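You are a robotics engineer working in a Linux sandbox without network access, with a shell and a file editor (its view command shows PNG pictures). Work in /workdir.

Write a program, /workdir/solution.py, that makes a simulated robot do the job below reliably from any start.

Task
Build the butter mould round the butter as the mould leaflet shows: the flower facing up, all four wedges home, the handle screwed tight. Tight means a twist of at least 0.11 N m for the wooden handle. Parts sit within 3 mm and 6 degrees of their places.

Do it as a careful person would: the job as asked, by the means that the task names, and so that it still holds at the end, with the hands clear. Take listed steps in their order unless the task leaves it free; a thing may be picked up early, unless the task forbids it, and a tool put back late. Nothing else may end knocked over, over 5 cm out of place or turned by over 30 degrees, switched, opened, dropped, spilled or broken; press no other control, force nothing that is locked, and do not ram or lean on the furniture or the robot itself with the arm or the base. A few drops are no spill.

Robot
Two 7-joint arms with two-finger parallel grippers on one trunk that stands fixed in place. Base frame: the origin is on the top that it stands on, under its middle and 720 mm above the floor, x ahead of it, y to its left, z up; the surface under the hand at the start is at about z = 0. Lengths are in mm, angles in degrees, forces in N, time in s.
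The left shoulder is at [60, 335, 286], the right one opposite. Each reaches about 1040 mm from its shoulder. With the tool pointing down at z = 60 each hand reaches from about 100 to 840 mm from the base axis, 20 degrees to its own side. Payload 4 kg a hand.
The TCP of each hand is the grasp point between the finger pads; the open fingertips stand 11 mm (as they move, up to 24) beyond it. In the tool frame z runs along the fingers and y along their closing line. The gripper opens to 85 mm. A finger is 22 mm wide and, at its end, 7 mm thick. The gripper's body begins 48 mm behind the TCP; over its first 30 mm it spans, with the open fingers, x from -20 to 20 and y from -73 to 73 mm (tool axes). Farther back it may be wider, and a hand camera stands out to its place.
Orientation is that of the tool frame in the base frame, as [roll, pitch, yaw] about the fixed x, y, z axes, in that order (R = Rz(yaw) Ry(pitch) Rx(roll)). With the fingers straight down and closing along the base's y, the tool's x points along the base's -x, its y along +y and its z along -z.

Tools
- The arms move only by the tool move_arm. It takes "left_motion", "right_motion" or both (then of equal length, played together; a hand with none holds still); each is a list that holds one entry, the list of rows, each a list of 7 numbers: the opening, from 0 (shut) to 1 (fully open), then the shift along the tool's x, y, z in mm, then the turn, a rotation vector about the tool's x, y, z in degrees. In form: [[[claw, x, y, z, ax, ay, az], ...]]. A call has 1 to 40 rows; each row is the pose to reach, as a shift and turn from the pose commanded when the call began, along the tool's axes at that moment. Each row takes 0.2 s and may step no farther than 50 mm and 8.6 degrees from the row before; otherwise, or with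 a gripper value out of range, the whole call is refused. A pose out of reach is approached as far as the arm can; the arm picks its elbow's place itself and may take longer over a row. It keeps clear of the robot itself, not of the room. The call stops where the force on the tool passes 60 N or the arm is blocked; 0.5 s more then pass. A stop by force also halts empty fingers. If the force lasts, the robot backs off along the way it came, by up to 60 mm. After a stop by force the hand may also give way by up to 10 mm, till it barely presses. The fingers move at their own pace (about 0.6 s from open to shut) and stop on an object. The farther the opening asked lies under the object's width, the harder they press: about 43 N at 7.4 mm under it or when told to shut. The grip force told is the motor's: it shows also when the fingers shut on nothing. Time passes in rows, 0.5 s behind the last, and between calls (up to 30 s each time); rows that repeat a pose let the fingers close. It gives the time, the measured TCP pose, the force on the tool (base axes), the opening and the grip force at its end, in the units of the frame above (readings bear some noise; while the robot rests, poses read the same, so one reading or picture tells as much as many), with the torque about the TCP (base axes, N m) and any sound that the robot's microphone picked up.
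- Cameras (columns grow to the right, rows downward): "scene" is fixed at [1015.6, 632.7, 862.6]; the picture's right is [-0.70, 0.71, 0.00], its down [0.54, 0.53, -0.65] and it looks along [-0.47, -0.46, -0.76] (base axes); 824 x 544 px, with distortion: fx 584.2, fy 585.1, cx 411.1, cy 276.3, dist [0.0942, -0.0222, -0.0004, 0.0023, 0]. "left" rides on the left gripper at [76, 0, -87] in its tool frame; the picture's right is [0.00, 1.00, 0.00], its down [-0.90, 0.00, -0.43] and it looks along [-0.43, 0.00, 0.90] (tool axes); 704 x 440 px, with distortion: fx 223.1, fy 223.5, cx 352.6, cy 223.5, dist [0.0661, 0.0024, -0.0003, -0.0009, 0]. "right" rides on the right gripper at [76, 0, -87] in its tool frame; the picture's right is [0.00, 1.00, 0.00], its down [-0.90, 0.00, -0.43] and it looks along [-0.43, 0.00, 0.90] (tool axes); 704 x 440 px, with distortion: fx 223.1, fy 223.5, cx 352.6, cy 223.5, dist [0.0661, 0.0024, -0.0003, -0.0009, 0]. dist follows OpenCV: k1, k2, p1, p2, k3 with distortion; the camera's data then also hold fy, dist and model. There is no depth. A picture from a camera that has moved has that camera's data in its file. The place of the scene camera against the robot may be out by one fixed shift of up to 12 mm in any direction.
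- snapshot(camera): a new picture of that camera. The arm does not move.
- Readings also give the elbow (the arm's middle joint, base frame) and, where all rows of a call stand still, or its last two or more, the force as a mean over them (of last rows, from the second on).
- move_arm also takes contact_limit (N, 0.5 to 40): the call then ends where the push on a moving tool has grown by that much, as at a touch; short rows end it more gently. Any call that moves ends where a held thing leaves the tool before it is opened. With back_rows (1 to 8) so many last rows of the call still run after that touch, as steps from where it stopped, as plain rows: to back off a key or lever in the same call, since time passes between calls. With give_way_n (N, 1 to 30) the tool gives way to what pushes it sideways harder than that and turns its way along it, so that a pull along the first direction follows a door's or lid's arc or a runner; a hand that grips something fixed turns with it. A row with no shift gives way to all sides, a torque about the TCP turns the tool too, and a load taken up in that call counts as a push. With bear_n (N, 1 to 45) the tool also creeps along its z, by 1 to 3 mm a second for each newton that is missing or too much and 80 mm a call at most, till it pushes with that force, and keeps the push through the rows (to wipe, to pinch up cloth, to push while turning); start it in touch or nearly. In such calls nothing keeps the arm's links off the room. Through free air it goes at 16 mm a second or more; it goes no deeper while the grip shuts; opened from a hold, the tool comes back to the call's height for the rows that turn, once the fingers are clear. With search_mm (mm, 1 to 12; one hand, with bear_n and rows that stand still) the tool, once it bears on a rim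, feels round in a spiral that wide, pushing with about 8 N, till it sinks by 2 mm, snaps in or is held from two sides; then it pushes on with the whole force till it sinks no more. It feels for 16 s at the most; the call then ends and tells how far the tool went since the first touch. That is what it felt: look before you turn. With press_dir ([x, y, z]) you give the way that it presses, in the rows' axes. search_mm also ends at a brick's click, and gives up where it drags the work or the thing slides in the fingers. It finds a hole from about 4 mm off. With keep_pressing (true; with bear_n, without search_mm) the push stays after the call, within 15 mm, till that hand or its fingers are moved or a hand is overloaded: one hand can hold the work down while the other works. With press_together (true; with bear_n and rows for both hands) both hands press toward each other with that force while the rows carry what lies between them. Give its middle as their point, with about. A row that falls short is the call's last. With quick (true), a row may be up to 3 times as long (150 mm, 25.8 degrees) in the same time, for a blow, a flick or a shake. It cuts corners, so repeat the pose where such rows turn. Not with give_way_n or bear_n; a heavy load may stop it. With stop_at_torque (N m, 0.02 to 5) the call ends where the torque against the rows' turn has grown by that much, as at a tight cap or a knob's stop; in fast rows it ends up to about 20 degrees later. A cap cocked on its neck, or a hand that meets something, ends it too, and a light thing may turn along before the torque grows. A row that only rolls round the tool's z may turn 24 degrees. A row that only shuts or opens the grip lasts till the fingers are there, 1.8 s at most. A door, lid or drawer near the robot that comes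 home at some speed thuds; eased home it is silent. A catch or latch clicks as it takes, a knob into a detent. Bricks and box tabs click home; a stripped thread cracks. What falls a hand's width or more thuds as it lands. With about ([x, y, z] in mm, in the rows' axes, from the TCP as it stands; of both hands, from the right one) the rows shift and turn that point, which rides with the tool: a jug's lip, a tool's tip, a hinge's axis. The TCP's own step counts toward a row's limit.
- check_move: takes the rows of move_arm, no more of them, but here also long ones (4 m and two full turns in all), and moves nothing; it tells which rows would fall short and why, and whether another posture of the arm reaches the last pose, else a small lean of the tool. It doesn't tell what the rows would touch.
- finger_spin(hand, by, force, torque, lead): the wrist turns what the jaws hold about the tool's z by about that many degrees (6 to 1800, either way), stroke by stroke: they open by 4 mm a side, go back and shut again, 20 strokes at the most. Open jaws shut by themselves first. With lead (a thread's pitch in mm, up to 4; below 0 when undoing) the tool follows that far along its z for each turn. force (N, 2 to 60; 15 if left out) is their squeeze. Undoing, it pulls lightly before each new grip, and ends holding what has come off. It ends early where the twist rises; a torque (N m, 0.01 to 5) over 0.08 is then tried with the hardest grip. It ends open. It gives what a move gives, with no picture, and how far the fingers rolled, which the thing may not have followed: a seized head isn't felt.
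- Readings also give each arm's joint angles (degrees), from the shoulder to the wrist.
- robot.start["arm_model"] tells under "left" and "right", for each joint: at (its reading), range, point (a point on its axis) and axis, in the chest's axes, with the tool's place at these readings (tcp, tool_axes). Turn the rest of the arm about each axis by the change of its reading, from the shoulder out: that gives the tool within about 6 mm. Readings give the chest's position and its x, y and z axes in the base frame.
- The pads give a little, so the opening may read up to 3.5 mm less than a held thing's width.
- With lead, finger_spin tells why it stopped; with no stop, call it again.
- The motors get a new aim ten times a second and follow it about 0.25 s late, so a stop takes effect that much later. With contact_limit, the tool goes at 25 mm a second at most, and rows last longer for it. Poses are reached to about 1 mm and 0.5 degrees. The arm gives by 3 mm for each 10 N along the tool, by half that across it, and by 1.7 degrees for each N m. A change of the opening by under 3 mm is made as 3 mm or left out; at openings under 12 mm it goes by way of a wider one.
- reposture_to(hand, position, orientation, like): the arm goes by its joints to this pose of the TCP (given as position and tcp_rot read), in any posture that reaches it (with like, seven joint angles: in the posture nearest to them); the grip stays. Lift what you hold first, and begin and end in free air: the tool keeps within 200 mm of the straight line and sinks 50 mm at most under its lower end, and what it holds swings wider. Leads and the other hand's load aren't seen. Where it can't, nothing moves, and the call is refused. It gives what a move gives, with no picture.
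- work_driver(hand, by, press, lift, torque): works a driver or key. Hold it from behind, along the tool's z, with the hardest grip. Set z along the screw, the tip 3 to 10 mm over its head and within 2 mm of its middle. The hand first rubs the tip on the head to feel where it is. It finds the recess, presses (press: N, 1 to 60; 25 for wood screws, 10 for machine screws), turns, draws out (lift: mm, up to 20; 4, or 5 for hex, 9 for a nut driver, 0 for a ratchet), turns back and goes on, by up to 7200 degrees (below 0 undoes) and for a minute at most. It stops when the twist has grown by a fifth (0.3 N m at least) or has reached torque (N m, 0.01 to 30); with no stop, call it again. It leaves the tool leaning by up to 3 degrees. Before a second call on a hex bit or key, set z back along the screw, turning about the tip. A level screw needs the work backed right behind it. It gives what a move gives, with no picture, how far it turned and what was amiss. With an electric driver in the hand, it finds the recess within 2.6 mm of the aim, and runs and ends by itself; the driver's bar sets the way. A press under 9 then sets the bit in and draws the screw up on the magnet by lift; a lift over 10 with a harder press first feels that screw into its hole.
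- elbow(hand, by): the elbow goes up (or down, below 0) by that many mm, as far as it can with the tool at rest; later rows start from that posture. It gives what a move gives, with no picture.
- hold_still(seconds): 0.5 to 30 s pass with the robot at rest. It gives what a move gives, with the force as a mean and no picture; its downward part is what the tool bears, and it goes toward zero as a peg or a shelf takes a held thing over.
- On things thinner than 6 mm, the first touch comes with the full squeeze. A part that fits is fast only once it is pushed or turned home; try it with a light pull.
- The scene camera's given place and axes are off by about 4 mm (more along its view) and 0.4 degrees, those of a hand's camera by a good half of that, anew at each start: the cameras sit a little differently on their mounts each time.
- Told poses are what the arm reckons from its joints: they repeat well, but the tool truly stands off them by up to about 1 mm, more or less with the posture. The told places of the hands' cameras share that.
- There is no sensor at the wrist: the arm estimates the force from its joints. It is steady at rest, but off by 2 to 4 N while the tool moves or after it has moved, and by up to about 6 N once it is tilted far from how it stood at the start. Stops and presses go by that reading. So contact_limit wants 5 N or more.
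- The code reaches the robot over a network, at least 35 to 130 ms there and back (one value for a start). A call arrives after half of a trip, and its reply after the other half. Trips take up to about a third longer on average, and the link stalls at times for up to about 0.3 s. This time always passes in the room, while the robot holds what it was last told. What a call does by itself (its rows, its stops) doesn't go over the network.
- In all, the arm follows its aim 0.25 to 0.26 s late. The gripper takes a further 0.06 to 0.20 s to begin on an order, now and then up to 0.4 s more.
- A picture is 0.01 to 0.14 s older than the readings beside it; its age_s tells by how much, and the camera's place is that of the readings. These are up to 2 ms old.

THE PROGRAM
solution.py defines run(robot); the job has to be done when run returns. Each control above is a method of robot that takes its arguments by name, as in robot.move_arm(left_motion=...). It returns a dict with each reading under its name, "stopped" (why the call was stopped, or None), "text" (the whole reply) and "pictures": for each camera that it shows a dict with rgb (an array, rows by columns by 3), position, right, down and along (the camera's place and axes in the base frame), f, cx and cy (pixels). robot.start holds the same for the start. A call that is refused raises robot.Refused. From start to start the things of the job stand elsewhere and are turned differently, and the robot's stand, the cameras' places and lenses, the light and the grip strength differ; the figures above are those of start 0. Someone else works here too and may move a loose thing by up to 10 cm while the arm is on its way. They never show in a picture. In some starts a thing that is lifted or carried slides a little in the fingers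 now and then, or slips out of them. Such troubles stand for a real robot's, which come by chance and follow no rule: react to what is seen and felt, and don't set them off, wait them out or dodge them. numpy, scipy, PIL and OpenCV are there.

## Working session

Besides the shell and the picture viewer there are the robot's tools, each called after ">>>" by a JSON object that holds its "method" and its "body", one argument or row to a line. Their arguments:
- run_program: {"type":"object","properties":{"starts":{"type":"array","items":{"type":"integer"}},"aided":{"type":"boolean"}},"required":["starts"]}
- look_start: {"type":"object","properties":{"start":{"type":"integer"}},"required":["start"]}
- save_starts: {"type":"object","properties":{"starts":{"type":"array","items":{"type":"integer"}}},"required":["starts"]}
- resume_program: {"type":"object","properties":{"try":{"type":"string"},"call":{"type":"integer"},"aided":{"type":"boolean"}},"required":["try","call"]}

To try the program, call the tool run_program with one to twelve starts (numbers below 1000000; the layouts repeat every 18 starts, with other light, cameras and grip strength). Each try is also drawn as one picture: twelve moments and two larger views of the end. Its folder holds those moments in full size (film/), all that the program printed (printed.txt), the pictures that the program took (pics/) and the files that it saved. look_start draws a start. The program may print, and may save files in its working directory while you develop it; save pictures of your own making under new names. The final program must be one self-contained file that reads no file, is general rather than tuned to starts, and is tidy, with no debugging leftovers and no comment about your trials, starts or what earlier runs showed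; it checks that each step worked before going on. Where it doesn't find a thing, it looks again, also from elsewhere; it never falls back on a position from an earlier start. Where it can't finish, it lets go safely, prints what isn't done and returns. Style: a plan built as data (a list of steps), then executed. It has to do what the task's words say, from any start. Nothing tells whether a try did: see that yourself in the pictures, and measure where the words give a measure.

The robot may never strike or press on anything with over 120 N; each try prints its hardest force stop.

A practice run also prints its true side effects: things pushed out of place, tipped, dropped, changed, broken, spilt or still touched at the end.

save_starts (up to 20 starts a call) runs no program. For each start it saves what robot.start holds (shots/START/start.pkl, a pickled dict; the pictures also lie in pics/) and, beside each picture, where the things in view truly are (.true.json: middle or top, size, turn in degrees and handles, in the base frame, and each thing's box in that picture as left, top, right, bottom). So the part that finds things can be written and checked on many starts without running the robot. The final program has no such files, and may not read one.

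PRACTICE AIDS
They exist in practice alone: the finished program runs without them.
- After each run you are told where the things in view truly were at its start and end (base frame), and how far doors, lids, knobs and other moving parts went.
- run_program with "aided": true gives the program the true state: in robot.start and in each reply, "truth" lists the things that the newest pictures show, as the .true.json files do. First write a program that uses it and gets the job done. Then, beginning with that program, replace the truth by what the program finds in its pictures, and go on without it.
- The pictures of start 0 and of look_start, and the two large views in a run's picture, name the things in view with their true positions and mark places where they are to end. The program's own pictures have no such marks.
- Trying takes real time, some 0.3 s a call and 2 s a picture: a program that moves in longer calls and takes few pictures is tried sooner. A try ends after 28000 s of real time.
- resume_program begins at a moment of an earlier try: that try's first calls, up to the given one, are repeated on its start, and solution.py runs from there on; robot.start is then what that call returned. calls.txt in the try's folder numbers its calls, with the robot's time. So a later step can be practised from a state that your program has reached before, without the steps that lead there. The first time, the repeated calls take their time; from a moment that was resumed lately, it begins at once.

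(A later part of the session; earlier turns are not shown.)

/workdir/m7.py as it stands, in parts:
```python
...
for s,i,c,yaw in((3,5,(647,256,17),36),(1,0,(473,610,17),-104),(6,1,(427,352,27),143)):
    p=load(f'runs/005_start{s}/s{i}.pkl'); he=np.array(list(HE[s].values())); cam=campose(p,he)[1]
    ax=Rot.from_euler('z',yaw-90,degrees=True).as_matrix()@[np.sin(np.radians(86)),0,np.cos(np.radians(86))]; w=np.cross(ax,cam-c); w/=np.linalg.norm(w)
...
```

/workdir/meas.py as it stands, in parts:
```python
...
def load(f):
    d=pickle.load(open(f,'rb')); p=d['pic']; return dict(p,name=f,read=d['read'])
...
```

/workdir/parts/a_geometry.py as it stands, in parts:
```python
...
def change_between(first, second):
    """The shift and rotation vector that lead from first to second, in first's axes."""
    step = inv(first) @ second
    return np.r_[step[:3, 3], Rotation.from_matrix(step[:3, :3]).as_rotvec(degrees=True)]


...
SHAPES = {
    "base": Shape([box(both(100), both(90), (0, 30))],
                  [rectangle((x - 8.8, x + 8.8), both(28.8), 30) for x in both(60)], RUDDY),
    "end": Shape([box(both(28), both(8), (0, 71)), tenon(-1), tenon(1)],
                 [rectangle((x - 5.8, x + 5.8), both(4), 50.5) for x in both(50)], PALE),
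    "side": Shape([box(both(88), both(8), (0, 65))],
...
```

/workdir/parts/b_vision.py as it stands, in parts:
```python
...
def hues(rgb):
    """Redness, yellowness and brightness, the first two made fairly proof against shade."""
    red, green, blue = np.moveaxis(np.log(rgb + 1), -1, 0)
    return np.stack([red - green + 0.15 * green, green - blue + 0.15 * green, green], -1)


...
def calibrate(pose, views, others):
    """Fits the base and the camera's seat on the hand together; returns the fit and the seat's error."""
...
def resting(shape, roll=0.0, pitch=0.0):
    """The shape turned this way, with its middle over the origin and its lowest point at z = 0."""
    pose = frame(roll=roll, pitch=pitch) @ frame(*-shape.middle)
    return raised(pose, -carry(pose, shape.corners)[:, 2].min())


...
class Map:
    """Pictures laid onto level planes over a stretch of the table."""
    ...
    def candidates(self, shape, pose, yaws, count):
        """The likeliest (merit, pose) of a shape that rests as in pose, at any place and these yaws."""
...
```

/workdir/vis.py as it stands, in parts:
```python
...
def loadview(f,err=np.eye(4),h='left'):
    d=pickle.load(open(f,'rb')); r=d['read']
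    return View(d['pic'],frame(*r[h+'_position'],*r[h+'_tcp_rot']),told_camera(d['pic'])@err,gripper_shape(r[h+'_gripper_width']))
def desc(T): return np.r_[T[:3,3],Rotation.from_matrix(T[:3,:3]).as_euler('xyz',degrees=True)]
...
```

View /workdir/v/a.png

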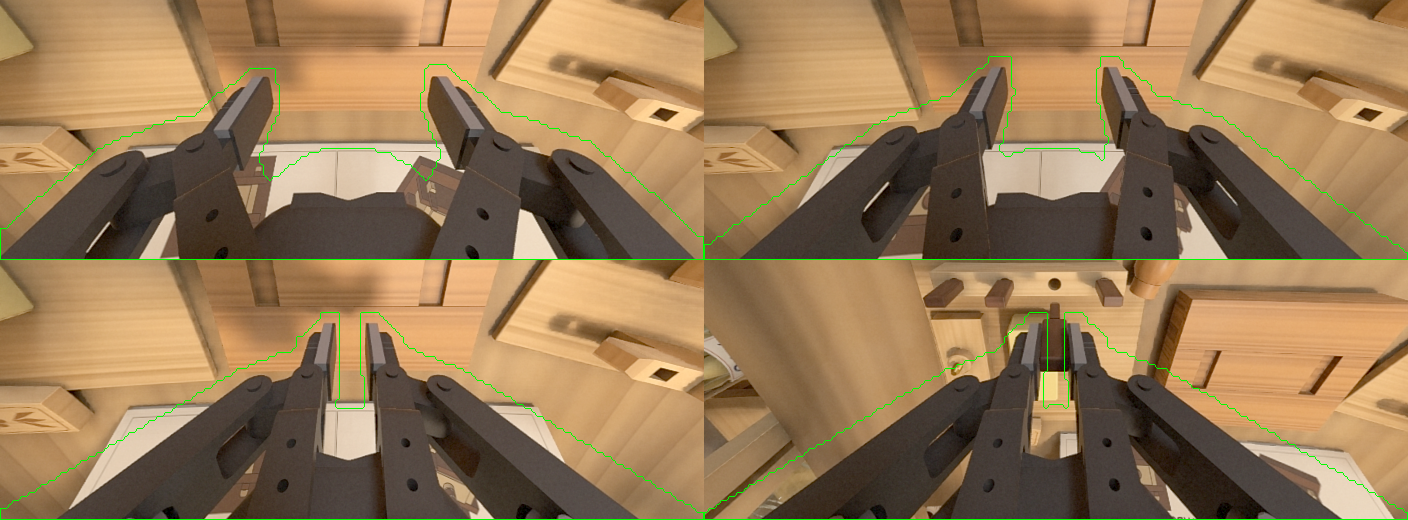

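```bash
cd /workdir; ls; cat parts/a_geometry.py
```

```text
__pycache__
col.py
crop.py
devlib.py
he.pkl
m1.py
m2.py
m3.py
m4.py
m5.py
m6.py
m7.py
meas.py
mont.py
parts
pics
runs
shots
solution.py
start0
t1.py
v
vis.py
"""Builds the butter mould round the butter, with the left arm and its hand camera.

Things are found by matching their edges to models of their shapes. Poses are 4 x 4
matrices in the robot's base frame; lengths are in mm, angles in degrees.
"""
import itertools
from dataclasses import dataclass, field

import cv2
import numpy as np
from numpy.linalg import inv, norm
from scipy.spatial import ConvexHull
from scipy.spatial.transform import Rotation


# ---------------------------------------------------------------- poses

def frame(x=0.0, y=0.0, z=0.0, roll=0.0, pitch=0.0, yaw=0.0):
    pose = np.eye(4)
    pose[:3, :3] = Rotation.from_euler("xyz", [roll, pitch, yaw], degrees=True).as_matrix()
    pose[:3, 3] = x, y, z
    return pose


def from_change(change):
    """The pose (or poses) for a shift and a rotation vector, given as six numbers."""
    change = np.asarray(change, float)
    pose = np.zeros(change.shape[:-1] + (4, 4))
    pose[..., :3, :3] = Rotation.from_rotvec(change[..., 3:], degrees=True).as_matrix()
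    pose[..., :3, 3] = change[..., :3]
    pose[..., 3, 3] = 1
    return pose


def change_between(first, second):
    """The shift and rotation vector that lead from first to second, in first's axes."""
    step = inv(first) @ second
    return np.r_[step[:3, 3], Rotation.from_matrix(step[:3, :3]).as_rotvec(degrees=True)]


def carry(pose, points):
    return points @ pose[:3, :3].T + pose[:3, 3]


def raised(pose, height):
    return frame(z=height) @ pose


def unit(vectors):
    return vectors / np.maximum(norm(vectors, axis=-1, keepdims=True), 1e-9)


def wrapped(angle):
    return (angle + 180) % 360 - 180


def bearing(vector):
    return np.degrees(np.arctan2(vector[1], vector[0]))


def angle_between(first, second):
    return np.degrees(np.arccos(np.clip(unit(first) @ unit(second), -1, 1)))


UP = np.array([0.0, 0.0, 1.0])


# ---------------------------------------------------------------- shapes

def box(xs, ys, zs):
    return np.array(list(itertools.product(xs, ys, zs)), float)


def both(half):
    return (-half, half)


def ring(radius, z, count=24, x=0.0, y=0.0):
    angles = np.arange(count) * 2 * np.pi / count
    return np.c_[x + radius * np.cos(angles), y + radius * np.sin(angles), np.full(count, z)]


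def lathe(*profile):
    return np.vstack([ring(radius, z) for radius, z in profile])


def rounded_box(half_x, half_y, height, radius):
    ball = np.vstack([ring(radius * np.cos(a), radius * np.sin(a), 16)
                      for a in np.radians(np.arange(-90, 91, 22.5))]).round(6)
    corners = np.where(ball > 0, [half_x - radius, half_y - radius, height - radius],
                       [radius - half_x, radius - half_y, radius])
    return np.vstack([(corners + ball) * [i, j, 1] for i in (-1, 1) for j in (-1, 1)])


def rectangle(xs, ys, z):
    return np.array([[xs[0], ys[0], z], [xs[1], ys[0], z], [xs[1], ys[1], z], [xs[0], ys[1], z]], float)


class Shape:
    """Convex pieces with outlines drawn on them, cut into short stretches of edge."""

    def __init__(self, pieces, marks=(), colour=None, spacing=4.0):
        self.colour = colour
        self.pieces, edges = [], []
        for points in pieces:
            hull = ConvexHull(points)
            self.pieces.append(np.unique(hull.equations.round(5), axis=0))
            for i, j in zip(*np.nonzero(hull.neighbors > np.arange(len(hull.neighbors))[:, None])):
                normals = hull.equations[[i, hull.neighbors[i, j]], :3]
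                bend = angle_between(*normals)
                if bend > 0.5:
                    edges.append((*points[np.delete(hull.simplices[i], j)], *normals, bend > 50))
        for outline in marks:
            edges += [(a, b, UP, UP, True) for a, b in zip(outline, np.roll(outline, -1, 0))]
        stretches = []
        for a, b, first, second, sharp in edges:
            count = max(1, round(norm(b - a) / spacing))
            stretches += [(a + (b - a) * (k + 0.5) / count, (b - a) / count, first, second, sharp)
                          for k in range(count) if norm(b - a) > 1.2]
        self.points, self.spans, self.normal_a, self.normal_b, self.sharp = map(np.array, zip(*stretches))
        corners = np.vstack(pieces)
        self.corners = corners[ConvexHull(corners).vertices]
        self.middle = (corners.min(0) + corners.max(0)) / 2
        self.radius = norm(corners - self.middle, axis=1).max()

    def entry(self, starts, ways, margin=0.0):
        """The share of each way at which it enters the shape (grown by margin); inf if never."""
        nearest = np.full(len(starts), np.inf)
        for planes in self.pieces:
            height = starts @ planes[:, :3].T + planes[:, 3] - margin
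            rate = ways @ planes[:, :3].T
            crossing = -height / np.where(abs(rate) < 1e-9, 1e-9, rate)
            enters = np.where(rate <= -1e-9, crossing, 0).max(1).clip(0)
            leaves = np.where(rate > -1e-9, crossing, 1).min(1).clip(max=1)
            nearest = np.where(enters < leaves, np.minimum(nearest, enters), nearest)
        return nearest

    def distance(self, points):
        """About how far each point lies outside the shape."""
        return np.min([(points @ p[:, :3].T + p[:, 3]).max(1) for p in self.pieces], axis=0)

    def outline(self, eye):
        """Indices of the stretches that show as edges from a point in the shape's own frame."""
        ways = eye - self.points
        turning = (ways * self.normal_a).sum(1) * (ways * self.normal_b).sum(1) < 0
        chosen = np.flatnonzero(self.sharp | turning)
        return chosen[np.isinf(self.entry(self.points[chosen], ways[chosen], -0.2))]


# Colours: redness, yellowness and brightness against the table's, each with its spread.
PALE = ((-0.03, 0.03, 0.25), (0.12, 0.14, 0.45))
RUDDY = ((0.14, 0.13, -0.05), (0.05, 0.16, 0.45))
DARK = ((0.05, -0.20, -0.72), (0.12, 0.20, 0.28))
YELLOW = ((-0.14, 0.16, 0.42), (0.08, 0.14, 0.35))
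WHITE = ((-0.16, -0.28, 0.35), (0.08, 0.09, 0.40))


def flower_marks(z):
    petals = [ring(3.9, z, 8, x, y) for x, y, _ in ring(11.4, 0, 8)]
    leaves = [[(19.7, 0), (31, 3.6), (43, 0), (31, -3.6)],
              [(19.7, 0), (30.3, 13.7), (44, 15.6)], [(19.7, 0), (30.3, -13.7), (44, -15.6)]]
    return [ring(4.5, z, 8), *petals,
            *(np.array([(s * x, y, z) for x, y in leaf]) for leaf in leaves for s in (-1, 1))]


def tenon(s):
    return np.vstack([box((s * 27, s * 63), both(8), (26.5, 50.5)), box((s * 67,), both(5.5), (29, 48))])


def window(x, y):
    return rectangle((x - 9.2, x + 9.2), (19.3, 45.7), y)[:, [0, 2, 1]]


# Each shape stands on z = 0 as it does in the mould, and is gripped across its y.
SHAPES = {
    "base": Shape([box(both(100), both(90), (0, 30))],
                  [rectangle((x - 8.8, x + 8.8), both(28.8), 30) for x in both(60)], RUDDY),
    "end": Shape([box(both(28), both(8), (0, 71)), tenon(-1), tenon(1)],
                 [rectangle((x - 5.8, x + 5.8), both(4), 50.5) for x in both(50)], PALE),
    "side": Shape([box(both(88), both(8), (0, 65))],
                  [window(x, y) for x in both(60) for y in both(8)], RUDDY),
    "plate": Shape([box(both(50.8), both(26.8), (0, 16))], flower_marks(16), PALE),
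    "butter": Shape([rounded_box(50, 26, 38, 3)], [], YELLOW),
    "lid": Shape([box(both(50.8), both(26.8), (0, 14)), lathe((13, 13), (13, 28)),
                  lathe((5, 27), (5, 40), (3.4, 43))], [ring(3.4, 43, 8)], PALE),
    "wedge": Shape([box(both(4.7), both(7.7), (30, 69.7)),
                    np.vstack([box(both(4.8), both(3.4), (6, 31)), box(both(1.5), both(3.2), (0,))])],
                   [], DARK, 3.0),
    "handle": Shape([lathe((13, 0), (13, 17)),
                     lathe((13, 16), (16.6, 24), (18, 37), (17, 45), (13, 52))], [ring(5.5, 0, 10)], RUDDY),
    "rack": Shape([box(both(125), both(125), (0, 10)), box((93, 117), both(90), (9, 42))], [], PALE, 8.0),
    "board": Shape([box(both(110), both(125), (0, 10))], [], PALE, 8.0),
    "leaflet": Shape([np.vstack([box((97,), both(210), (1,)), box((-49,), both(210), (265,)),
                                 box((92,), both(210), (1,))])], [], WHITE, 12.0),
}


def fingertip(opening):
    """How far the fingertips stand beyond the TCP at this opening."""
    return np.sqrt(57.15 ** 2 - (opening / 2 - 4.9) ** 2) - 32.6


def gripper_shape(opening):
    """The gripper with its camera and wrist, in the tool frame."""
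    half, tip = opening / 2, fingertip(opening)
    finger = [box(both(11), (half, half + 7), (tip - 37.5, tip)),
              np.vstack([box(both(7.5), (half + 3, half + 11), (tip - 4,)),
                         box(both(7.5), (half + 3, half + 16), (tip - 18, tip - 40))]),
              np.vstack([box(both(13), (half, half + 18), (tip - 36,)), box(both(10), (half + 35,), (tip - 44, tip - 56)),
                         box(both(20), (half,), (tip - 52,)), box(both(20), (6,), (-75,)),
                         box(both(14), (68,), (-62, -78))])]
    body = [lathe((22, -48), (38, -72), (38, -110)), lathe((48, -110), (48, -330)),
            box((40, 104), both(26), (-125, -96)), box((0, 90), both(48), (-200, -140))]
    return Shape([piece * [1, s, 1] for piece in finger for s in (-1, 1)] + body, spacing=7.0)
```

```bash
cd /workdir; cat parts/b_vision.py; cat vis.py; cat devlib.py; cat solution.py
```

```text
# ---------------------------------------------------------------- pictures

def edge_field(image, blur):
    """Each pixel's edge direction as cos and sin of its double angle, faint edges counting less."""
    smooth = cv2.GaussianBlur(np.log(image + 25), (0, 0), 0.7)
    gx, gy = (cv2.Sobel(smooth, -1, i, 1 - i, scale=1 / 8) for i in (1, 0))
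    xx, yy, xy = (cv2.GaussianBlur((a * b).sum(2), (0, 0), blur) for a, b in ((gx, gx), (gy, gy), (gx, gy)))
    return np.dstack([xx - yy, 2 * xy]) / (xx + yy + 0.04 ** 2)[..., None]


def hues(rgb):
    """Redness, yellowness and brightness, the first two made fairly proof against shade."""
    red, green, blue = np.moveaxis(np.log(rgb + 1), -1, 0)
    return np.stack([red - green + 0.15 * green, green - blue + 0.15 * green, green], -1)


def told_camera(picture):
    pose = frame(*picture["position"])
    axes = np.array([picture[name] for name in ("right", "down", "along")]).T
    pose[:3, :3] = Rotation.from_matrix(axes).as_matrix()
    return pose


class View:
    """A picture of the hand camera, with the places of camera and tool."""

    def __init__(self, picture, tool, camera, gripper):
        self.picture, self.tool, self.camera, self.gripper = picture, tool, camera, gripper
        self.image = cv2.GaussianBlur(picture["rgb"].astype(np.float32), (0, 0), 0.6)
        self.field = edge_field(self.image, 1.3)
        self.free = self.free_of_gripper()

    def free_of_gripper(self):
        rows, columns = self.image.shape[:2]
        p = self.picture
        grid = np.dstack(np.meshgrid(np.arange(1.5, columns, 4), np.arange(1.5, rows, 4)))
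        lens = np.array([[p["f"], 0, p["cx"]], [0, p["fy"], p["cy"]], [0, 0, 1]])
        flat = cv2.undistortPoints(grid.reshape(-1, 1, 2), lens, np.array(p["dist"], float)).reshape(-1, 2)
        eye = inv(self.tool) @ self.camera
        ways = np.c_[flat, np.ones(len(flat))] @ eye[:3, :3].T * 200
        free = np.isinf(self.gripper.entry(eye[:3, 3] + ways * 0.1, ways, 2.5)).reshape(grid.shape[:2])
        return cv2.resize(free.astype(np.float32), (columns, rows))

    def pixels(self, points):
        """Where points show; those far outside the picture get a place outside it."""
        p = self.picture
        local = (points - self.camera[:3, 3]) @ self.camera[:3, :3]
        x, y = np.moveaxis(local[..., :2] / np.maximum(local[..., 2:], 1e-3), -1, 0).clip(-2.5, 2.5)
        k1, k2, p1, p2, k3 = p["dist"]
        r = np.minimum(x * x + y * y, 4)
        scale = 1 + r * (k1 + r * (k2 + r * k3))
        return np.stack([p["f"] * (x * scale + 2 * p1 * x * y + p2 * (r + 2 * x * x)) + p["cx"],
                         p["fy"] * (y * scale + 2 * p2 * x * y + p1 * (r + 2 * y * y)) + p["cy"]], -1)

    def read(self, layer, pixels, mode=cv2.INTER_LINEAR):
        grid = pixels.reshape(len(pixels), -1, 2).astype(np.float32)
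        return cv2.remap(layer, grid, None, mode).reshape(pixels.shape[:-1] + layer.shape[2:])

    def visible(self, shape, pose, others):
        """The stretches of a shape's edges that this picture can show."""
        eye = self.camera[:3, 3]
        chosen = shape.outline(carry(inv(pose), eye))
        points = carry(pose, shape.points[chosen])
        pixels = self.pixels(points)
        inside = ((pixels > 8) & (pixels < np.array(self.image.shape[1::-1]) - 8)).all(1)
        chosen, points = chosen[inside], points[inside]
        for other, place, margin in [(self.gripper, self.tool, 0.6), *((*o, -0.3) for o in others)]:
            local = carry(inv(place), points)
            clear = np.isinf(other.entry(local, (carry(inv(place), eye) - local) * 0.85, margin))
            chosen, points = chosen[clear], points[clear]
        return chosen

    def strips(self, shape, pose, chosen):
        """The middles, lengthwise vectors and normals of these stretches in the picture."""
        middle, half = shape.points[chosen], shape.spans[chosen] * 0.4
        start, end = (self.pixels(carry(pose, middle + s * half)) for s in (-1, 1))
        return (start + end) / 2, end - start, unit((end - start)[:, ::-1] * [-1, 1])

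    def match(self, shape, pose, others, reach):
        """For each visible stretch: its point, its normal, and the offset and strength of the edge near it."""
        chosen = self.visible(shape, pose, others)
        middle, along, normal = self.strips(shape, pose, chosen)
        apart = middle[:, None] - middle
        across, beside = abs((apart * normal).sum(2)), abs((apart * unit(along)).sum(2))
        twins = (abs(normal @ normal.T) > 0.95) & (across > 0.4) & (across < 2) & (beside < norm(along, axis=1) * 0.7)
        keep = (norm(along, axis=1) > 1) & ~twins.any(0)
        if not keep.any():
            return np.zeros((0, 3)), np.zeros((0, 2)), np.zeros(0), np.zeros(0)
        chosen, middle, along, normal = chosen[keep], middle[keep], along[keep], normal[keep]
        offsets = np.arange(-reach - 1, reach + 1.01, 0.25)
        grid = (middle[:, None, None] + along[:, None, None] * np.linspace(-0.5, 0.5, 5)[:, None, None]
                + normal[:, None, None] * offsets[:, None])
        profile = self.read(self.image, grid, cv2.INTER_CUBIC).mean(1)
        slope, offsets = norm(profile[:, 4:] - profile[:, :-4], axis=2), offsets[2:-2]
        peaks = (slope[:, 1:-1] >= slope[:, 2:]) & (slope[:, 1:-1] > slope[:, :-2])
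        merit = peaks * np.sqrt(slope[:, 1:-1]) * np.exp(-0.5 * (offsets[1:-1] / reach) ** 2)
        rows, best = np.arange(len(chosen)), merit.argmax(1) + 1
        before, peak, after = (slope[rows, best + k] for k in (-1, 0, 1))
        offset = offsets[best] + (0.125 * (before - after) / np.minimum(before - 2 * peak + after, -1e-6)).clip(-0.25, 0.25)
        contrast = peak / (profile[rows, best + 2].mean(1) + 25)
        strength = np.clip((contrast - 0.02) / 0.08, 0, 1) * peaks.any(1)
        return shape.points[chosen], normal, offset, strength

    def leverage(self, points, normals, pose):
        """How far the points move along their normals in the picture as a pose shifts and turns."""
        rate = np.stack([((self.pixels(points + 0.05 * axis) - self.pixels(points - 0.05 * axis)) * normals).sum(1)
                         for axis in pose[:3, :3].T], 1) / 0.1
        return np.c_[rate, np.radians(np.cross(carry(inv(pose), points), rate))]


# ---------------------------------------------------------------- fitting a shape to pictures

@dataclass
class Fit:
    pose: np.ndarray
    quality: float
    count: int


def robust_step(leverage, offset, strength, reach, gone, spread):
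    """The change that best explains the offsets, given what has changed already and what may."""
    change = np.zeros(len(spread))
    for _ in range(4):
        weight = strength / (1 + ((offset - leverage @ change) / max(0.4, reach / 4)) ** 2) / 0.6 ** 2
        change = np.linalg.solve(leverage.T @ (leverage * weight[:, None]) + np.diag(spread ** -2.0),
                                 leverage.T @ (weight * offset) - gone / spread ** 2)
    return change


def sweep(shape, pivot, place, views, others, changes):
    """The one among these changes of the pivot that lays the shape's edges best on the pictures'."""
    poses, merit, count = pivot @ from_change(changes) @ place, np.zeros(len(changes)), 1
    for view in views:
        chosen = view.visible(shape, pivot @ place, others)
        chosen = chosen[::len(chosen) // 90 + 1]
        if len(chosen):
            x, y = view.strips(shape, pivot @ place, chosen)[2].T
            points = np.einsum("kij,nj->kni", poses[:, :3, :3], shape.points[chosen]) + poses[:, None, :3, 3]
            found = view.read(view.field, view.pixels(points))
            merit += found[..., 0] @ (x * x - y * y) + found[..., 1] @ (2 * x * y)
            count += len(chosen)
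    doubt = ((changes / np.maximum(abs(changes).max(0), 1e-6)) ** 2).sum(1)
    return changes[np.argmax(merit / count - 0.02 * doubt)]


def fit(shape, pose, spread, views, others=(), pivot=None, scan=None):
    """Refines a pose.

    spread is how far it may be off, along and about the pivot's axes (upright, through the
    shape's middle, if none is given); scan holds the limits of a coarse search made first.
    """
    if pivot is None:
        lying = abs(pose[2, 0]) < 0.7
        pivot = frame(*carry(pose, shape.middle), yaw=bearing(pose[:, 0] if lying else pose[:, 2]))
    start, place, spread = pivot, inv(pivot) @ pose, np.array(spread, float)
    if scan is not None:
        steps = [1.3] * 3 + [min(3.0, np.degrees(1.6 / shape.radius))] * 3
        axes = [np.linspace(-limit, limit, 2 * min(int(np.ceil(limit / step)), 10) + 1) for limit, step in zip(scan, steps)]
        pivot = pivot @ from_change(sweep(shape, pivot, place, views, others, np.array(list(itertools.product(*axes)))))
    for reach in (3.5, 2.5, 1.8, 1.5, 1.5):
        found = []
        for view in views:
            points, normals, offset, strength = view.match(shape, pivot @ place, others, reach)
            found.append((view.leverage(carry(pivot @ place, points), normals, pivot), offset, strength))
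        leverage, offset, strength = map(np.concatenate, zip(*found))
        change = robust_step(leverage, offset, strength, reach, change_between(start, pivot), spread)
        pivot = pivot @ from_change(change)
    hits = strength * np.exp(-0.5 * ((offset - leverage @ change) / 0.7) ** 2)
    return Fit(pivot @ place, hits.sum() / (len(hits) + 5), len(hits))


def calibrate(pose, views, others):
    """Fits the base and the camera's seat on the hand together; returns the fit and the seat's error."""
    shape, start = SHAPES["base"], pose
    spread, error = np.array([9, 9, 0.02, 0.05, 0.05, 3, 2.5, 2.5, 4, 0.3, 0.3, 0.3]), np.eye(4)
    for reach in (7, 5, 3, 2, 1.5, 1.5, 1.5):
        found = []
        for view in views:
            points, normals, offset, strength = view.match(shape, pose, others, reach)
            points = carry(pose, points)
            found.append((np.c_[view.leverage(points, normals, pose), -view.leverage(points, normals, view.camera)],
                          offset, strength))
        leverage, offset, strength = map(np.concatenate, zip(*found))
        gone = np.r_[change_between(start, pose), change_between(np.eye(4), error)]
        change = robust_step(leverage, offset, strength, reach, gone, spread)
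        pose, error = pose @ from_change(change[:6]), error @ from_change(change[6:])
        for view in views:
            view.camera = view.camera @ from_change(change[6:])
    return fit(shape, pose, spread[:6], views, others), error


# ---------------------------------------------------------------- searching the table

def resting(shape, roll=0.0, pitch=0.0):
    """The shape turned this way, with its middle over the origin and its lowest point at z = 0."""
    pose = frame(roll=roll, pitch=pitch) @ frame(*-shape.middle)
    return raised(pose, -carry(pose, shape.corners)[:, 2].min())


def top_points(shape, pose):
    """Points of a shape's upper surface, and points just outside it as seen from above."""
    corners = carry(pose, shape.corners)
    low, high = corners.min(0), corners.max(0)
    step = max(2.0, np.sqrt(np.prod((high - low)[:2]) / 60))
    grid = np.dstack(np.meshgrid(*(np.arange(a - 3 * step, b + 3 * step, step) for a, b in zip(low[:2], high[:2]))))
    starts = np.c_[grid.reshape(-1, 2), np.full(grid.size // 2, high[2] + 1)]
    depth = high[2] - low[2] + 2
    local, ways = carry(inv(pose), starts), np.tile(-pose[2, :3] * depth, (len(starts), 1))
    share = shape.entry(local, ways)
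    inner = np.isfinite(shape.entry(local, ways, -1.5))
    outer = np.isinf(shape.entry(local, ways, 3)) & np.isfinite(shape.entry(local, ways, 3 + step))
    top = starts[inner] - UP * depth * share[inner, None]
    return top, np.c_[starts[outer, :2], np.full(outer.sum(), top[:, 2].mean())]


def likeness(colours, colour):
    return np.exp(-0.5 * (((colours - colour[0]) / colour[1]) ** 2).sum(-1)).astype(np.float32)


class Map:
    """Pictures laid onto level planes over a stretch of the table."""

    def __init__(self, views, area, border, cell, table_colour):
        self.views, self.cell, self.table_colour = views, cell, table_colour
        self.border = int(border / cell) + 2
        (x0, x1), (y0, y1) = area
        self.xs, self.ys = np.arange(x0, x1, cell), np.arange(y0, y1, cell)
        wide = [np.arange(-self.border, len(a) + self.border) * cell + a[0] for a in (self.xs, self.ys)]
        self.grid, self.levels = np.dstack(np.meshgrid(*wide)), {}

    def level(self, z, colour):
        """Edge directions (two layers) and likeness to a colour on the plane at height z."""
        z = 5 * round(z / 5)
        if (z, colour) not in self.levels:
            points = np.dstack([self.grid, np.full(self.grid.shape[:2], z)])
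            total, weights = 0, 0.15
            for view in self.views:
                pixels, ways = view.pixels(points), view.camera[:3, 3] - points
                weight = cv2.erode(view.read(view.free, pixels), np.ones((5, 5)))
                weight *= (unit(ways)[..., 2].clip(0) ** 5).astype(np.float32)
                flat = view.read(view.image, pixels)
                layers = np.dstack([edge_field(flat, 0.9), likeness(hues(flat) - self.table_colour, colour)])
                total, weights = total + layers * weight[..., None], weights + weight
            layers = total / weights[..., None]
            layers[..., :2] -= cv2.GaussianBlur(layers[..., :2], (0, 0), 5)
            self.levels[z, colour] = cv2.split(layers)
        return self.levels[z, colour]

    def candidates(self, shape, pose, yaws, count):
        """The likeliest (merit, pose) of a shape that rests as in pose, at any place and these yaws."""
        chosen = shape.outline(carry(inv(pose), UP * 5000))
        spans = unit(shape.spans[chosen] @ pose[:3, :3].T)
        level = np.flatnonzero(abs(spans[:, 2]) < 0.3)
        level = level[np.linspace(0, len(level) - 1, min(len(level), 70)).astype(int)]
        edges, headings = carry(pose, shape.points[chosen[level]]), bearing(spans[level].T)
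        inner, outer = top_points(shape, pose)
        best, best_yaw = np.full((len(self.ys), len(self.xs)), -9, np.float32), np.zeros((len(self.ys), len(self.xs)))
        for yaw in yaws:
            merit, double = np.zeros_like(best), np.radians(2 * (headings + yaw))
            for points, layer, weights in ((edges, 0, -np.cos(double)), (edges, 1, -np.sin(double)),
                                           (inner, 2, np.full(len(inner), 0.35)), (outer, 2, np.full(len(outer), -0.25))):
                cells = np.round(carry(frame(yaw=yaw), points)[:, :2] / self.cell).astype(int) + self.border
                for (i, j), z, weight in zip(cells, points[:, 2], weights / len(points)):
                    part = self.level(z, shape.colour)[layer][j:j + len(self.ys), i:i + len(self.xs)]
                    cv2.scaleAdd(part, weight, merit, merit)
            best_yaw[merit > best] = yaw
            best = np.maximum(best, merit)
        rows, columns = np.nonzero(best == cv2.dilate(best, np.ones((7, 7))))
        return [(best[j, i], frame(self.xs[i], self.ys[j], yaw=best_yaw[j, i]) @ pose)
                for j, i in sorted(zip(rows, columns), key=lambda cell: -best[cell])[:count]]


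def colour_match(shape, pose, views, table_colour):
    """How much the top of a shape at this pose has the colour that it should have."""
    points, total, count = top_points(shape, pose)[0], 0, 1e-3
    for view in views:
        pixels = view.pixels(points)
        weight = view.read(view.free, pixels) * unit(view.camera[:3, 3] - points)[:, 2].clip(0) ** 4
        total += weight @ likeness(hues(view.read(view.image, pixels)) - table_colour, shape.colour)
        count += weight.sum()
    return total / count
import pickle,time,sys
exec(open('/workdir/parts/a_geometry.py').read()+open('/workdir/parts/b_vision.py').read())
np.set_printoptions(precision=2,suppress=True,linewidth=200)
def loadview(f,err=np.eye(4),h='left'):
    d=pickle.load(open(f,'rb')); r=d['read']
    return View(d['pic'],frame(*r[h+'_position'],*r[h+'_tcp_rot']),told_camera(d['pic'])@err,gripper_shape(r[h+'_gripper_width']))
def desc(T): return np.r_[T[:3,3],Rotation.from_matrix(T[:3,:3]).as_euler('xyz',degrees=True)]
def overlay(view,items,others=(),size=(460,330),full=False):
    L=[]
    for shape,pose in items:
        pts,n,off,st=view.match(shape,pose,others,2)
        L+=list(zip(view.pixels(carry(pose,pts)),n,off,st))
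    u=np.array([l[0] for l in L]) if L and not full else np.array([[0,0],[703,439]])
    lo=np.maximum(u.min(0)-20,0).astype(int); hi=(u.max(0)+20).astype(int)
    c=view.picture['rgb'][lo[1]:hi[1],lo[0]:hi[0],::-1]; sc=min(size[0]/c.shape[1],size[1]/c.shape[0],5)
    c=cv2.resize(c,None,fx=sc,fy=sc,interpolation=cv2.INTER_CUBIC)
    for a,n,off,st in L:
        A=(a-lo+.5)*sc-.5; t=np.array([n[1],-n[0]])*2
        cv2.line(c,tuple(((A-t)*16).astype(int)),tuple(((A+t)*16).astype(int)),(255,128,0) if st<.3 else (0,255,0) if abs(off)<.7 else (255,0,255),1,cv2.LINE_AA,4)
    return cv2.copyMakeBorder(c,0,max(0,size[1]+2-c.shape[0]),0,max(0,size[0]+2-c.shape[1]),0)[:size[1]+2,:size[0]+2]
def sheet(ims,out,cols=3):
    ims=list(ims)
    while len(ims)%cols: ims.append(ims[0]*0)
    cv2.imwrite(out,np.vstack([np.hstack(ims[j:j+cols]) for j in range(0,len(ims),cols)]))
import numpy as np, os, pickle, sys
from scipy.spatial.transform import Rotation as Rot
def Rof(rpy): return Rot.from_euler('xyz', rpy, degrees=True).as_matrix()
def down(yaw=0, tilt=0, side=0):
    return Rot.from_euler('z',yaw,degrees=True).as_matrix()@np.diag([-1.,1,-1])@Rot.from_euler('y',tilt,degrees=True).as_matrix()@Rot.from_euler('x',side,degrees=True).as_matrix()
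class A:
    def __init__(s, robot): s.r=robot; s.last=robot.start; s.n=0
    def pose(s,h): return np.array(s.last[h+'_position']), Rof(s.last[h+'_tcp_rot'])
    def go(s,h,p,R,claw=1,**k):
        p0,R0=s.pose(h)
        d=R0.T@(np.array(p)-p0); rv=Rot.from_matrix(R0.T@R).as_rotvec(degrees=True)
        n=int(max(1,np.ceil(np.linalg.norm(d)/40),np.ceil(np.linalg.norm(rv)/8)))
        rows=[[claw,*(d*(i+1)/n),*(rv*(i+1)/n)] for i in range(n)]
        rows=[[float(x) for x in r] for r in rows]
        s.last=s.r.move_arm(**{h+'_motion':[rows]},**k)
        print('GO',h,np.round(p),'->',s.last[h+'_position'],s.last[h+'_tcp_rot'],s.last[h+'_joint angles'],s.last['stopped'])
        return s.last
    def snap(s,h,name):
        r=s.r.snapshot(camera=h)
        pickle.dump(dict(pic=r['pictures'][h],read={k:v for k,v in s.last.items() if k!='pictures'},truth=r.get('truth')),open(f'{name}.pkl','wb'))
        import cv2; cv2.imwrite(f'{name}.png',r['pictures'][h]['rgb'][...,::-1])
import sys; sys.path.insert(0,'/workdir')
from devlib import *
def run(robot):
    a=A(robot)
    pickle.dump(robot.start['truth'],open('truth.pkl','wb'))
    a.go('right',[450,-400,300],down(0))
    p=np.array(robot.start['left_position'])
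    a.go('left',[480,500,260],down(-90))
    V=[(480,580,230,-90),(500,380,230,-90),(510,170,230,-90),(510,-30,220,-90),(510,-60,200,-180),(560,200,220,-180),(580,480,220,-180),(400,560,230,-180),
       (500,200,130,-180),(500,200,130,-270),(500,200,130,-90)]
    for i,(x,y,z,yaw) in enumerate(V):
        if i==8: a.go('left',[500,400,230],down(-180))
        if i==10: a.go('left',[x,y,z],down(-180))
        a.go('left',[x,y,z],down(yaw)); a.last=robot.hold_still(seconds=0.5); a.snap('left',f's{i}')
```

View /workdir/start0/pics/000_scene.png

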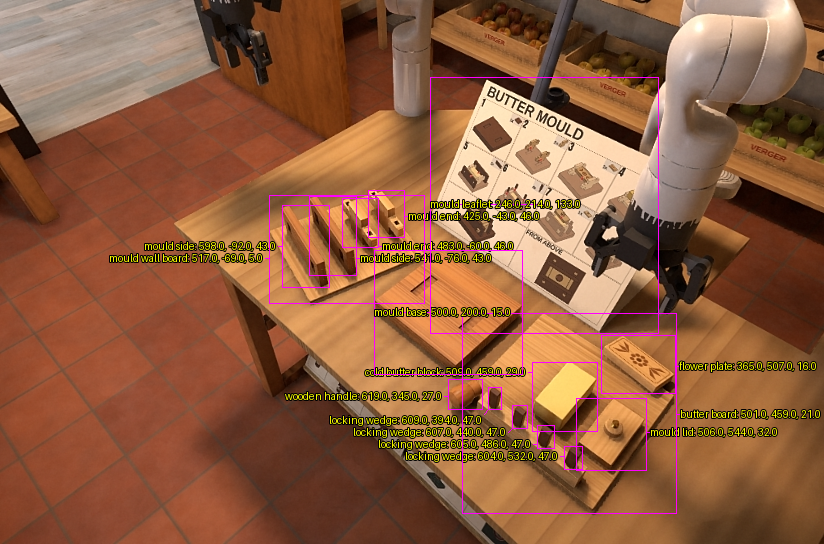

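```bash
cd /workdir; python3 -c "
import pickle
t=pickle.load(open('runs/005_start0/truth.pkl','rb'))
for x in t: print(x)
print(pickle.load(open('he.pkl','rb'))[0])
"; ls runs; ls runs/005_start0; cat mont.py
```

```text
{'name': 'mould end', 'centre': [483.0, -60.0, 46.0], 'size': [16.0, 134.0, 71.0], 'yaw': 164.0, 'tilt': 0, 'foot_top_z': [10.0, 81.0]}
{'name': 'mould side', 'centre': [598.0, -92.0, 43.0], 'size': [176.0, 16.0, 65.0], 'yaw': 74.0, 'tilt': 0, 'foot_top_z': [10.0, 75.0]}
{'name': 'mould end', 'centre': [425.0, -43.0, 46.0], 'size': [16.0, 134.0, 71.0], 'yaw': 164.0, 'tilt': 0, 'foot_top_z': [10.0, 81.0]}
{'name': 'mould side', 'centre': [541.0, -76.0, 43.0], 'size': [176.0, 16.0, 65.0], 'yaw': 74.0, 'tilt': 0, 'foot_top_z': [10.0, 75.0]}
{'name': 'locking wedge', 'centre': [609.0, 394.0, 47.0], 'size': [16.0, 10.0, 70.0], 'yaw': 92.0, 'tilt': 0, 'foot_top_z': [12.0, 82.0]}
{'name': 'locking wedge', 'centre': [607.0, 440.0, 47.0], 'size': [16.0, 10.0, 70.0], 'yaw': 92.0, 'tilt': 0, 'foot_top_z': [12.0, 82.0]}
{'name': 'locking wedge', 'centre': [605.0, 486.0, 47.0], 'size': [16.0, 10.0, 70.0], 'yaw': 92.0, 'tilt': 0, 'foot_top_z': [12.0, 82.0]}
{'name': 'locking wedge', 'centre': [604.0, 532.0, 47.0], 'size': [16.0, 10.0, 70.0], 'yaw': 92.0, 'tilt': 0, 'foot_top_z': [12.0, 82.0]}
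{'name': 'flower plate', 'centre': [365.0, 507.0, 16.0], 'size': [102.0, 54.0, 16.0], 'yaw': -97.0, 'tilt': 13, 'foot_top_z': [0.0, 32.0]}
{'name': 'cold butter block', 'centre': [509.0, 459.0, 29.0], 'size': [100.0, 52.0, 38.0], 'yaw': -178.0, 'tilt': 0, 'foot_top_z': [10.0, 48.0]}
{'name': 'mould lid', 'centre': [506.0, 544.0, 32.0], 'size': [102.0, 54.0, 43.0], 'yaw': -178.0, 'tilt': 0, 'foot_top_z': [10.0, 53.0]}
{'name': 'wooden handle', 'centre': [619.0, 345.0, 27.0], 'size': [36.0, 36.0, 52.0], 'yaw': 100.0, 'tilt': 86, 'foot_top_z': [5.0, 49.0]}
{'name': 'butter board', 'centre': [501.0, 459.0, 21.0], 'size': [250.0, 250.0, 42.0], 'yaw': 92.0, 'tilt': 0, 'foot_top_z': [0.0, 42.0]}
{'name': 'mould wall board', 'centre': [517.0, -69.0, 5.0], 'size': [220.0, 250.0, 10.0], 'yaw': 74.0, 'tilt': 0, 'foot_top_z': [0.0, 10.0]}
{'name': 'mould base', 'centre': [500.0, 200.0, 15.0], 'size': [200.0, 180.0, 30.0], 'yaw': 90.0, 'tilt': 0, 'foot_top_z': [0.0, 30.0]}
{'name': 'mould leaflet', 'centre': [246.0, 214.0, 133.0], 'size': [420.0, 193.0, 265.0], 'yaw': 90.0, 'tilt': 0, 'foot_top_z': [0.0, 265.0]}
{'he0': np.float64(1.2159738123773773), 'he1': np.float64(1.6675729407257167), 'he2': np.float64(-2.436373638335672), 'he3': np.float64(-0.09637509925667212), 'he4': np.float64(0.1598465061098897), 'he5': np.float64(0.08514002339287555)}
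002_start0
003_start0
004_start0
005_start0
005_start1
005_start2
005_start3
005_start4
005_start5
005_start6
005_start7
005_start8
calls.txt
film
film.png
pics
printed.txt
s0.pkl
s0.png
s1.pkl
s1.png
s10.pkl
s10.png
s2.pkl
s2.png
s3.pkl
s3.png
s4.pkl
s4.png
s5.pkl
s5.png
s6.pkl
s6.png
s7.pkl
s7.png
s8.pkl
s8.png
s9.pkl
s9.png
solution.py
truth.pkl
import cv2,numpy as np,sys
def mont(files,out,cols=2,rot=False,scale=1):
    ims=[cv2.imread(f) for f in files]
    if rot: ims=[cv2.rotate(i,cv2.ROTATE_180) for i in ims]
    if scale!=1: ims=[cv2.resize(i,None,fx=scale,fy=scale,interpolation=cv2.INTER_CUBIC if scale>1 else cv2.INTER_AREA) for i in ims]
    H=max(i.shape[0] for i in ims);W=max(i.shape[1] for i in ims)
    ims=[cv2.copyMakeBorder(i,0,H-i.shape[0],0,W-i.shape[1],0) for i in ims]
    for i,f in zip(ims,files): cv2.putText(i,f.split('/')[-1],(4,16),0,0.5,(255,255,255),1)
    while len(ims)%cols: ims.append(np.zeros_like(ims[0]))
    cv2.imwrite(out,np.vstack([np.hstack(ims[j:j+cols]) for j in range(0,len(ims),cols)]))
if __name__=='__main__':
    a=sys.argv[1:]; rot='-r' in a; a=[x for x in a if x!='-r']
    cols=2; sc=1
    for x in list(a):
        if x.startswith('-c'): cols=int(x[2:]); a.remove(x)
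        if x.startswith('-s'): sc=float(x[2:]); a.remove(x)
    mont(a[1:],a[0],cols,rot,sc)
```

```bash
cd /workdir; cat > t2.py <<'E'
from vis import *
HE=pickle.load(open('he.pkl','rb'))
def table_colour(views):
    return np.median(np.vstack([hues(v.image[::8,::8])[v.free[::8,::8]>.9] for v in views]),0)
for s in range(9):
    t0=time.process_time()
    V=[loadview(f'runs/005_start{s}/s{i}.pkl') for i in range(11)]
    t1=time.process_time()
    tc=table_colour(V[:8])
    base=SHAPES['base']
    m=Map([V[2],V[5]],((380,620),(80,320)),140,2.0,tc)
    c=m.candidates(base,resting(base),np.arange(0,180,2.),3)
    t2=time.process_time()
    pose=c[0][1]
    f,err=calibrate(pose,[V[i] for i in (2,5,8,9,10)],[])
    t3=time.process_time()
    print(s,tc,[round(float(a),2) for a,_ in c],desc(pose)[[0,1,5]],desc(f.pose),round(f.quality,2),f.count,'\n   ',change_between(np.eye(4),err),np.array([HE[s][f'he{i}'] for i in range(6)]),np.round([t1-t0,t2-t1,t3-t2],1))
E
python3 t2.py
```

```text
Traceback (most recent call last):
  File "/workdir/t2.py", line 12, in <module>
    c=m.candidates(base,resting(base),np.arange(0,180,2.),3)
  File "<string>", line 481, in candidates
cv2.error: OpenCV(4.12.0) /io/opencv/modules/core/src/matmul.dispatch.cpp:657: error: (-215:Assertion failed) src1.size == src2.size in function 'scaleAdd'
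```

```bash
cd /workdir; sed -i 's/,140,2.0,tc/,190,2.0,tc/' t2.py; python3 t2.py
```

```text
0 [1.1  1.28 4.63] [0.51, 0.33, 0.28] [498. 202.  90.] [499.82 200.53  -0.     0.04  -0.05  89.96] 0.87 1270 
    [ 1.17  1.68 -2.48 -0.09  0.17  0.08] [ 1.22  1.67 -2.44 -0.1   0.16  0.09] [2.5 0.3 0.5]
1 [1.1  1.24 4.75] [0.5, 0.35, 0.32] [500. 202.  90.] [499.79 199.83   0.    -0.01   0.01  90.04] 0.84 1272 
    [-0.32  2.62  3.22 -0.11  0.1  -0.08] [-0.37  2.57  3.23 -0.13  0.1  -0.04] [2.5 0.3 0.5]
2 [1.08 1.22 4.71] [0.51, 0.34, 0.32] [500. 202.  90.] [500.32 200.     0.     0.02   0.09  89.94] 0.8 1273 
    [-0.05  0.07  4.43 -0.07  0.01  0.19] [ 0.06  0.15  4.51 -0.06 -0.03  0.27] [2.3 0.3 0.5]
3 [1.08 1.21 4.95] [0.42, 0.29, 0.24] [500. 198.  90.] [499.21 199.39  -0.     0.03  -0.02  89.92] 0.81 1271 
    [-0.57  1.26  2.03  0.3  -0.23  0.1 ] [-0.45  1.17  2.05  0.27 -0.26  0.12] [2.3 0.3 0.5]
4 [1.01 1.18 4.61] [0.53, 0.33, 0.31] [500. 200.  90.] [500.43 200.2    0.     0.02   0.02  90.03] 0.85 1272 
    [-0.22 -0.44 -2.5  -0.14  0.1   0.22] [-0.22 -0.3  -2.41 -0.11  0.09  0.28] [2.3 0.3 0.5]
5 [1.05 1.22 4.63] [0.55, 0.33, 0.31] [500. 200.  90.] [500.34 199.65  -0.    -0.01  -0.01  89.77] 0.85 1272 
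    [-0.63 -0.28 -0.54 -0.02  0.15  0.33] [-0.59 -0.28 -0.51 -0.02  0.13  0.36] [2.3 0.3 0.5]
6 [1.11 1.22 4.8 ] [0.44, 0.29, 0.25] [502. 202.  90.] [500.29 199.8   -0.    -0.05  -0.04  90.3 ] 0.88 1270 
    [-0.66  4.33 -1.91 -0.19  0.16 -0.2 ] [-0.74  4.27 -1.87 -0.2   0.17 -0.19] [2.3 0.3 0.5]
7 [1.05 1.23 4.68] [0.5, 0.33, 0.31] [502. 200.  90.] [500.7  199.23   0.    -0.1    0.01  90.37] 0.82 1270 
    [-0.88  0.66 -2.17  0.07  0.11 -0.66] [-0.84  0.55 -2.16  0.04  0.12 -0.72] [2.3 0.3 0.5]
8 [1.12 1.26 4.86] [0.38, 0.22, 0.22] [498. 202.  90.] [500.14 199.73  -0.     0.09   0.06  90.08] 0.81 1271 
    [ 3.82  1.17 -1.88 -0.09  0.06 -0.35] [ 3.81  1.17 -1.85 -0.11  0.06 -0.3 ] [2.3 0.3 0.5]
```

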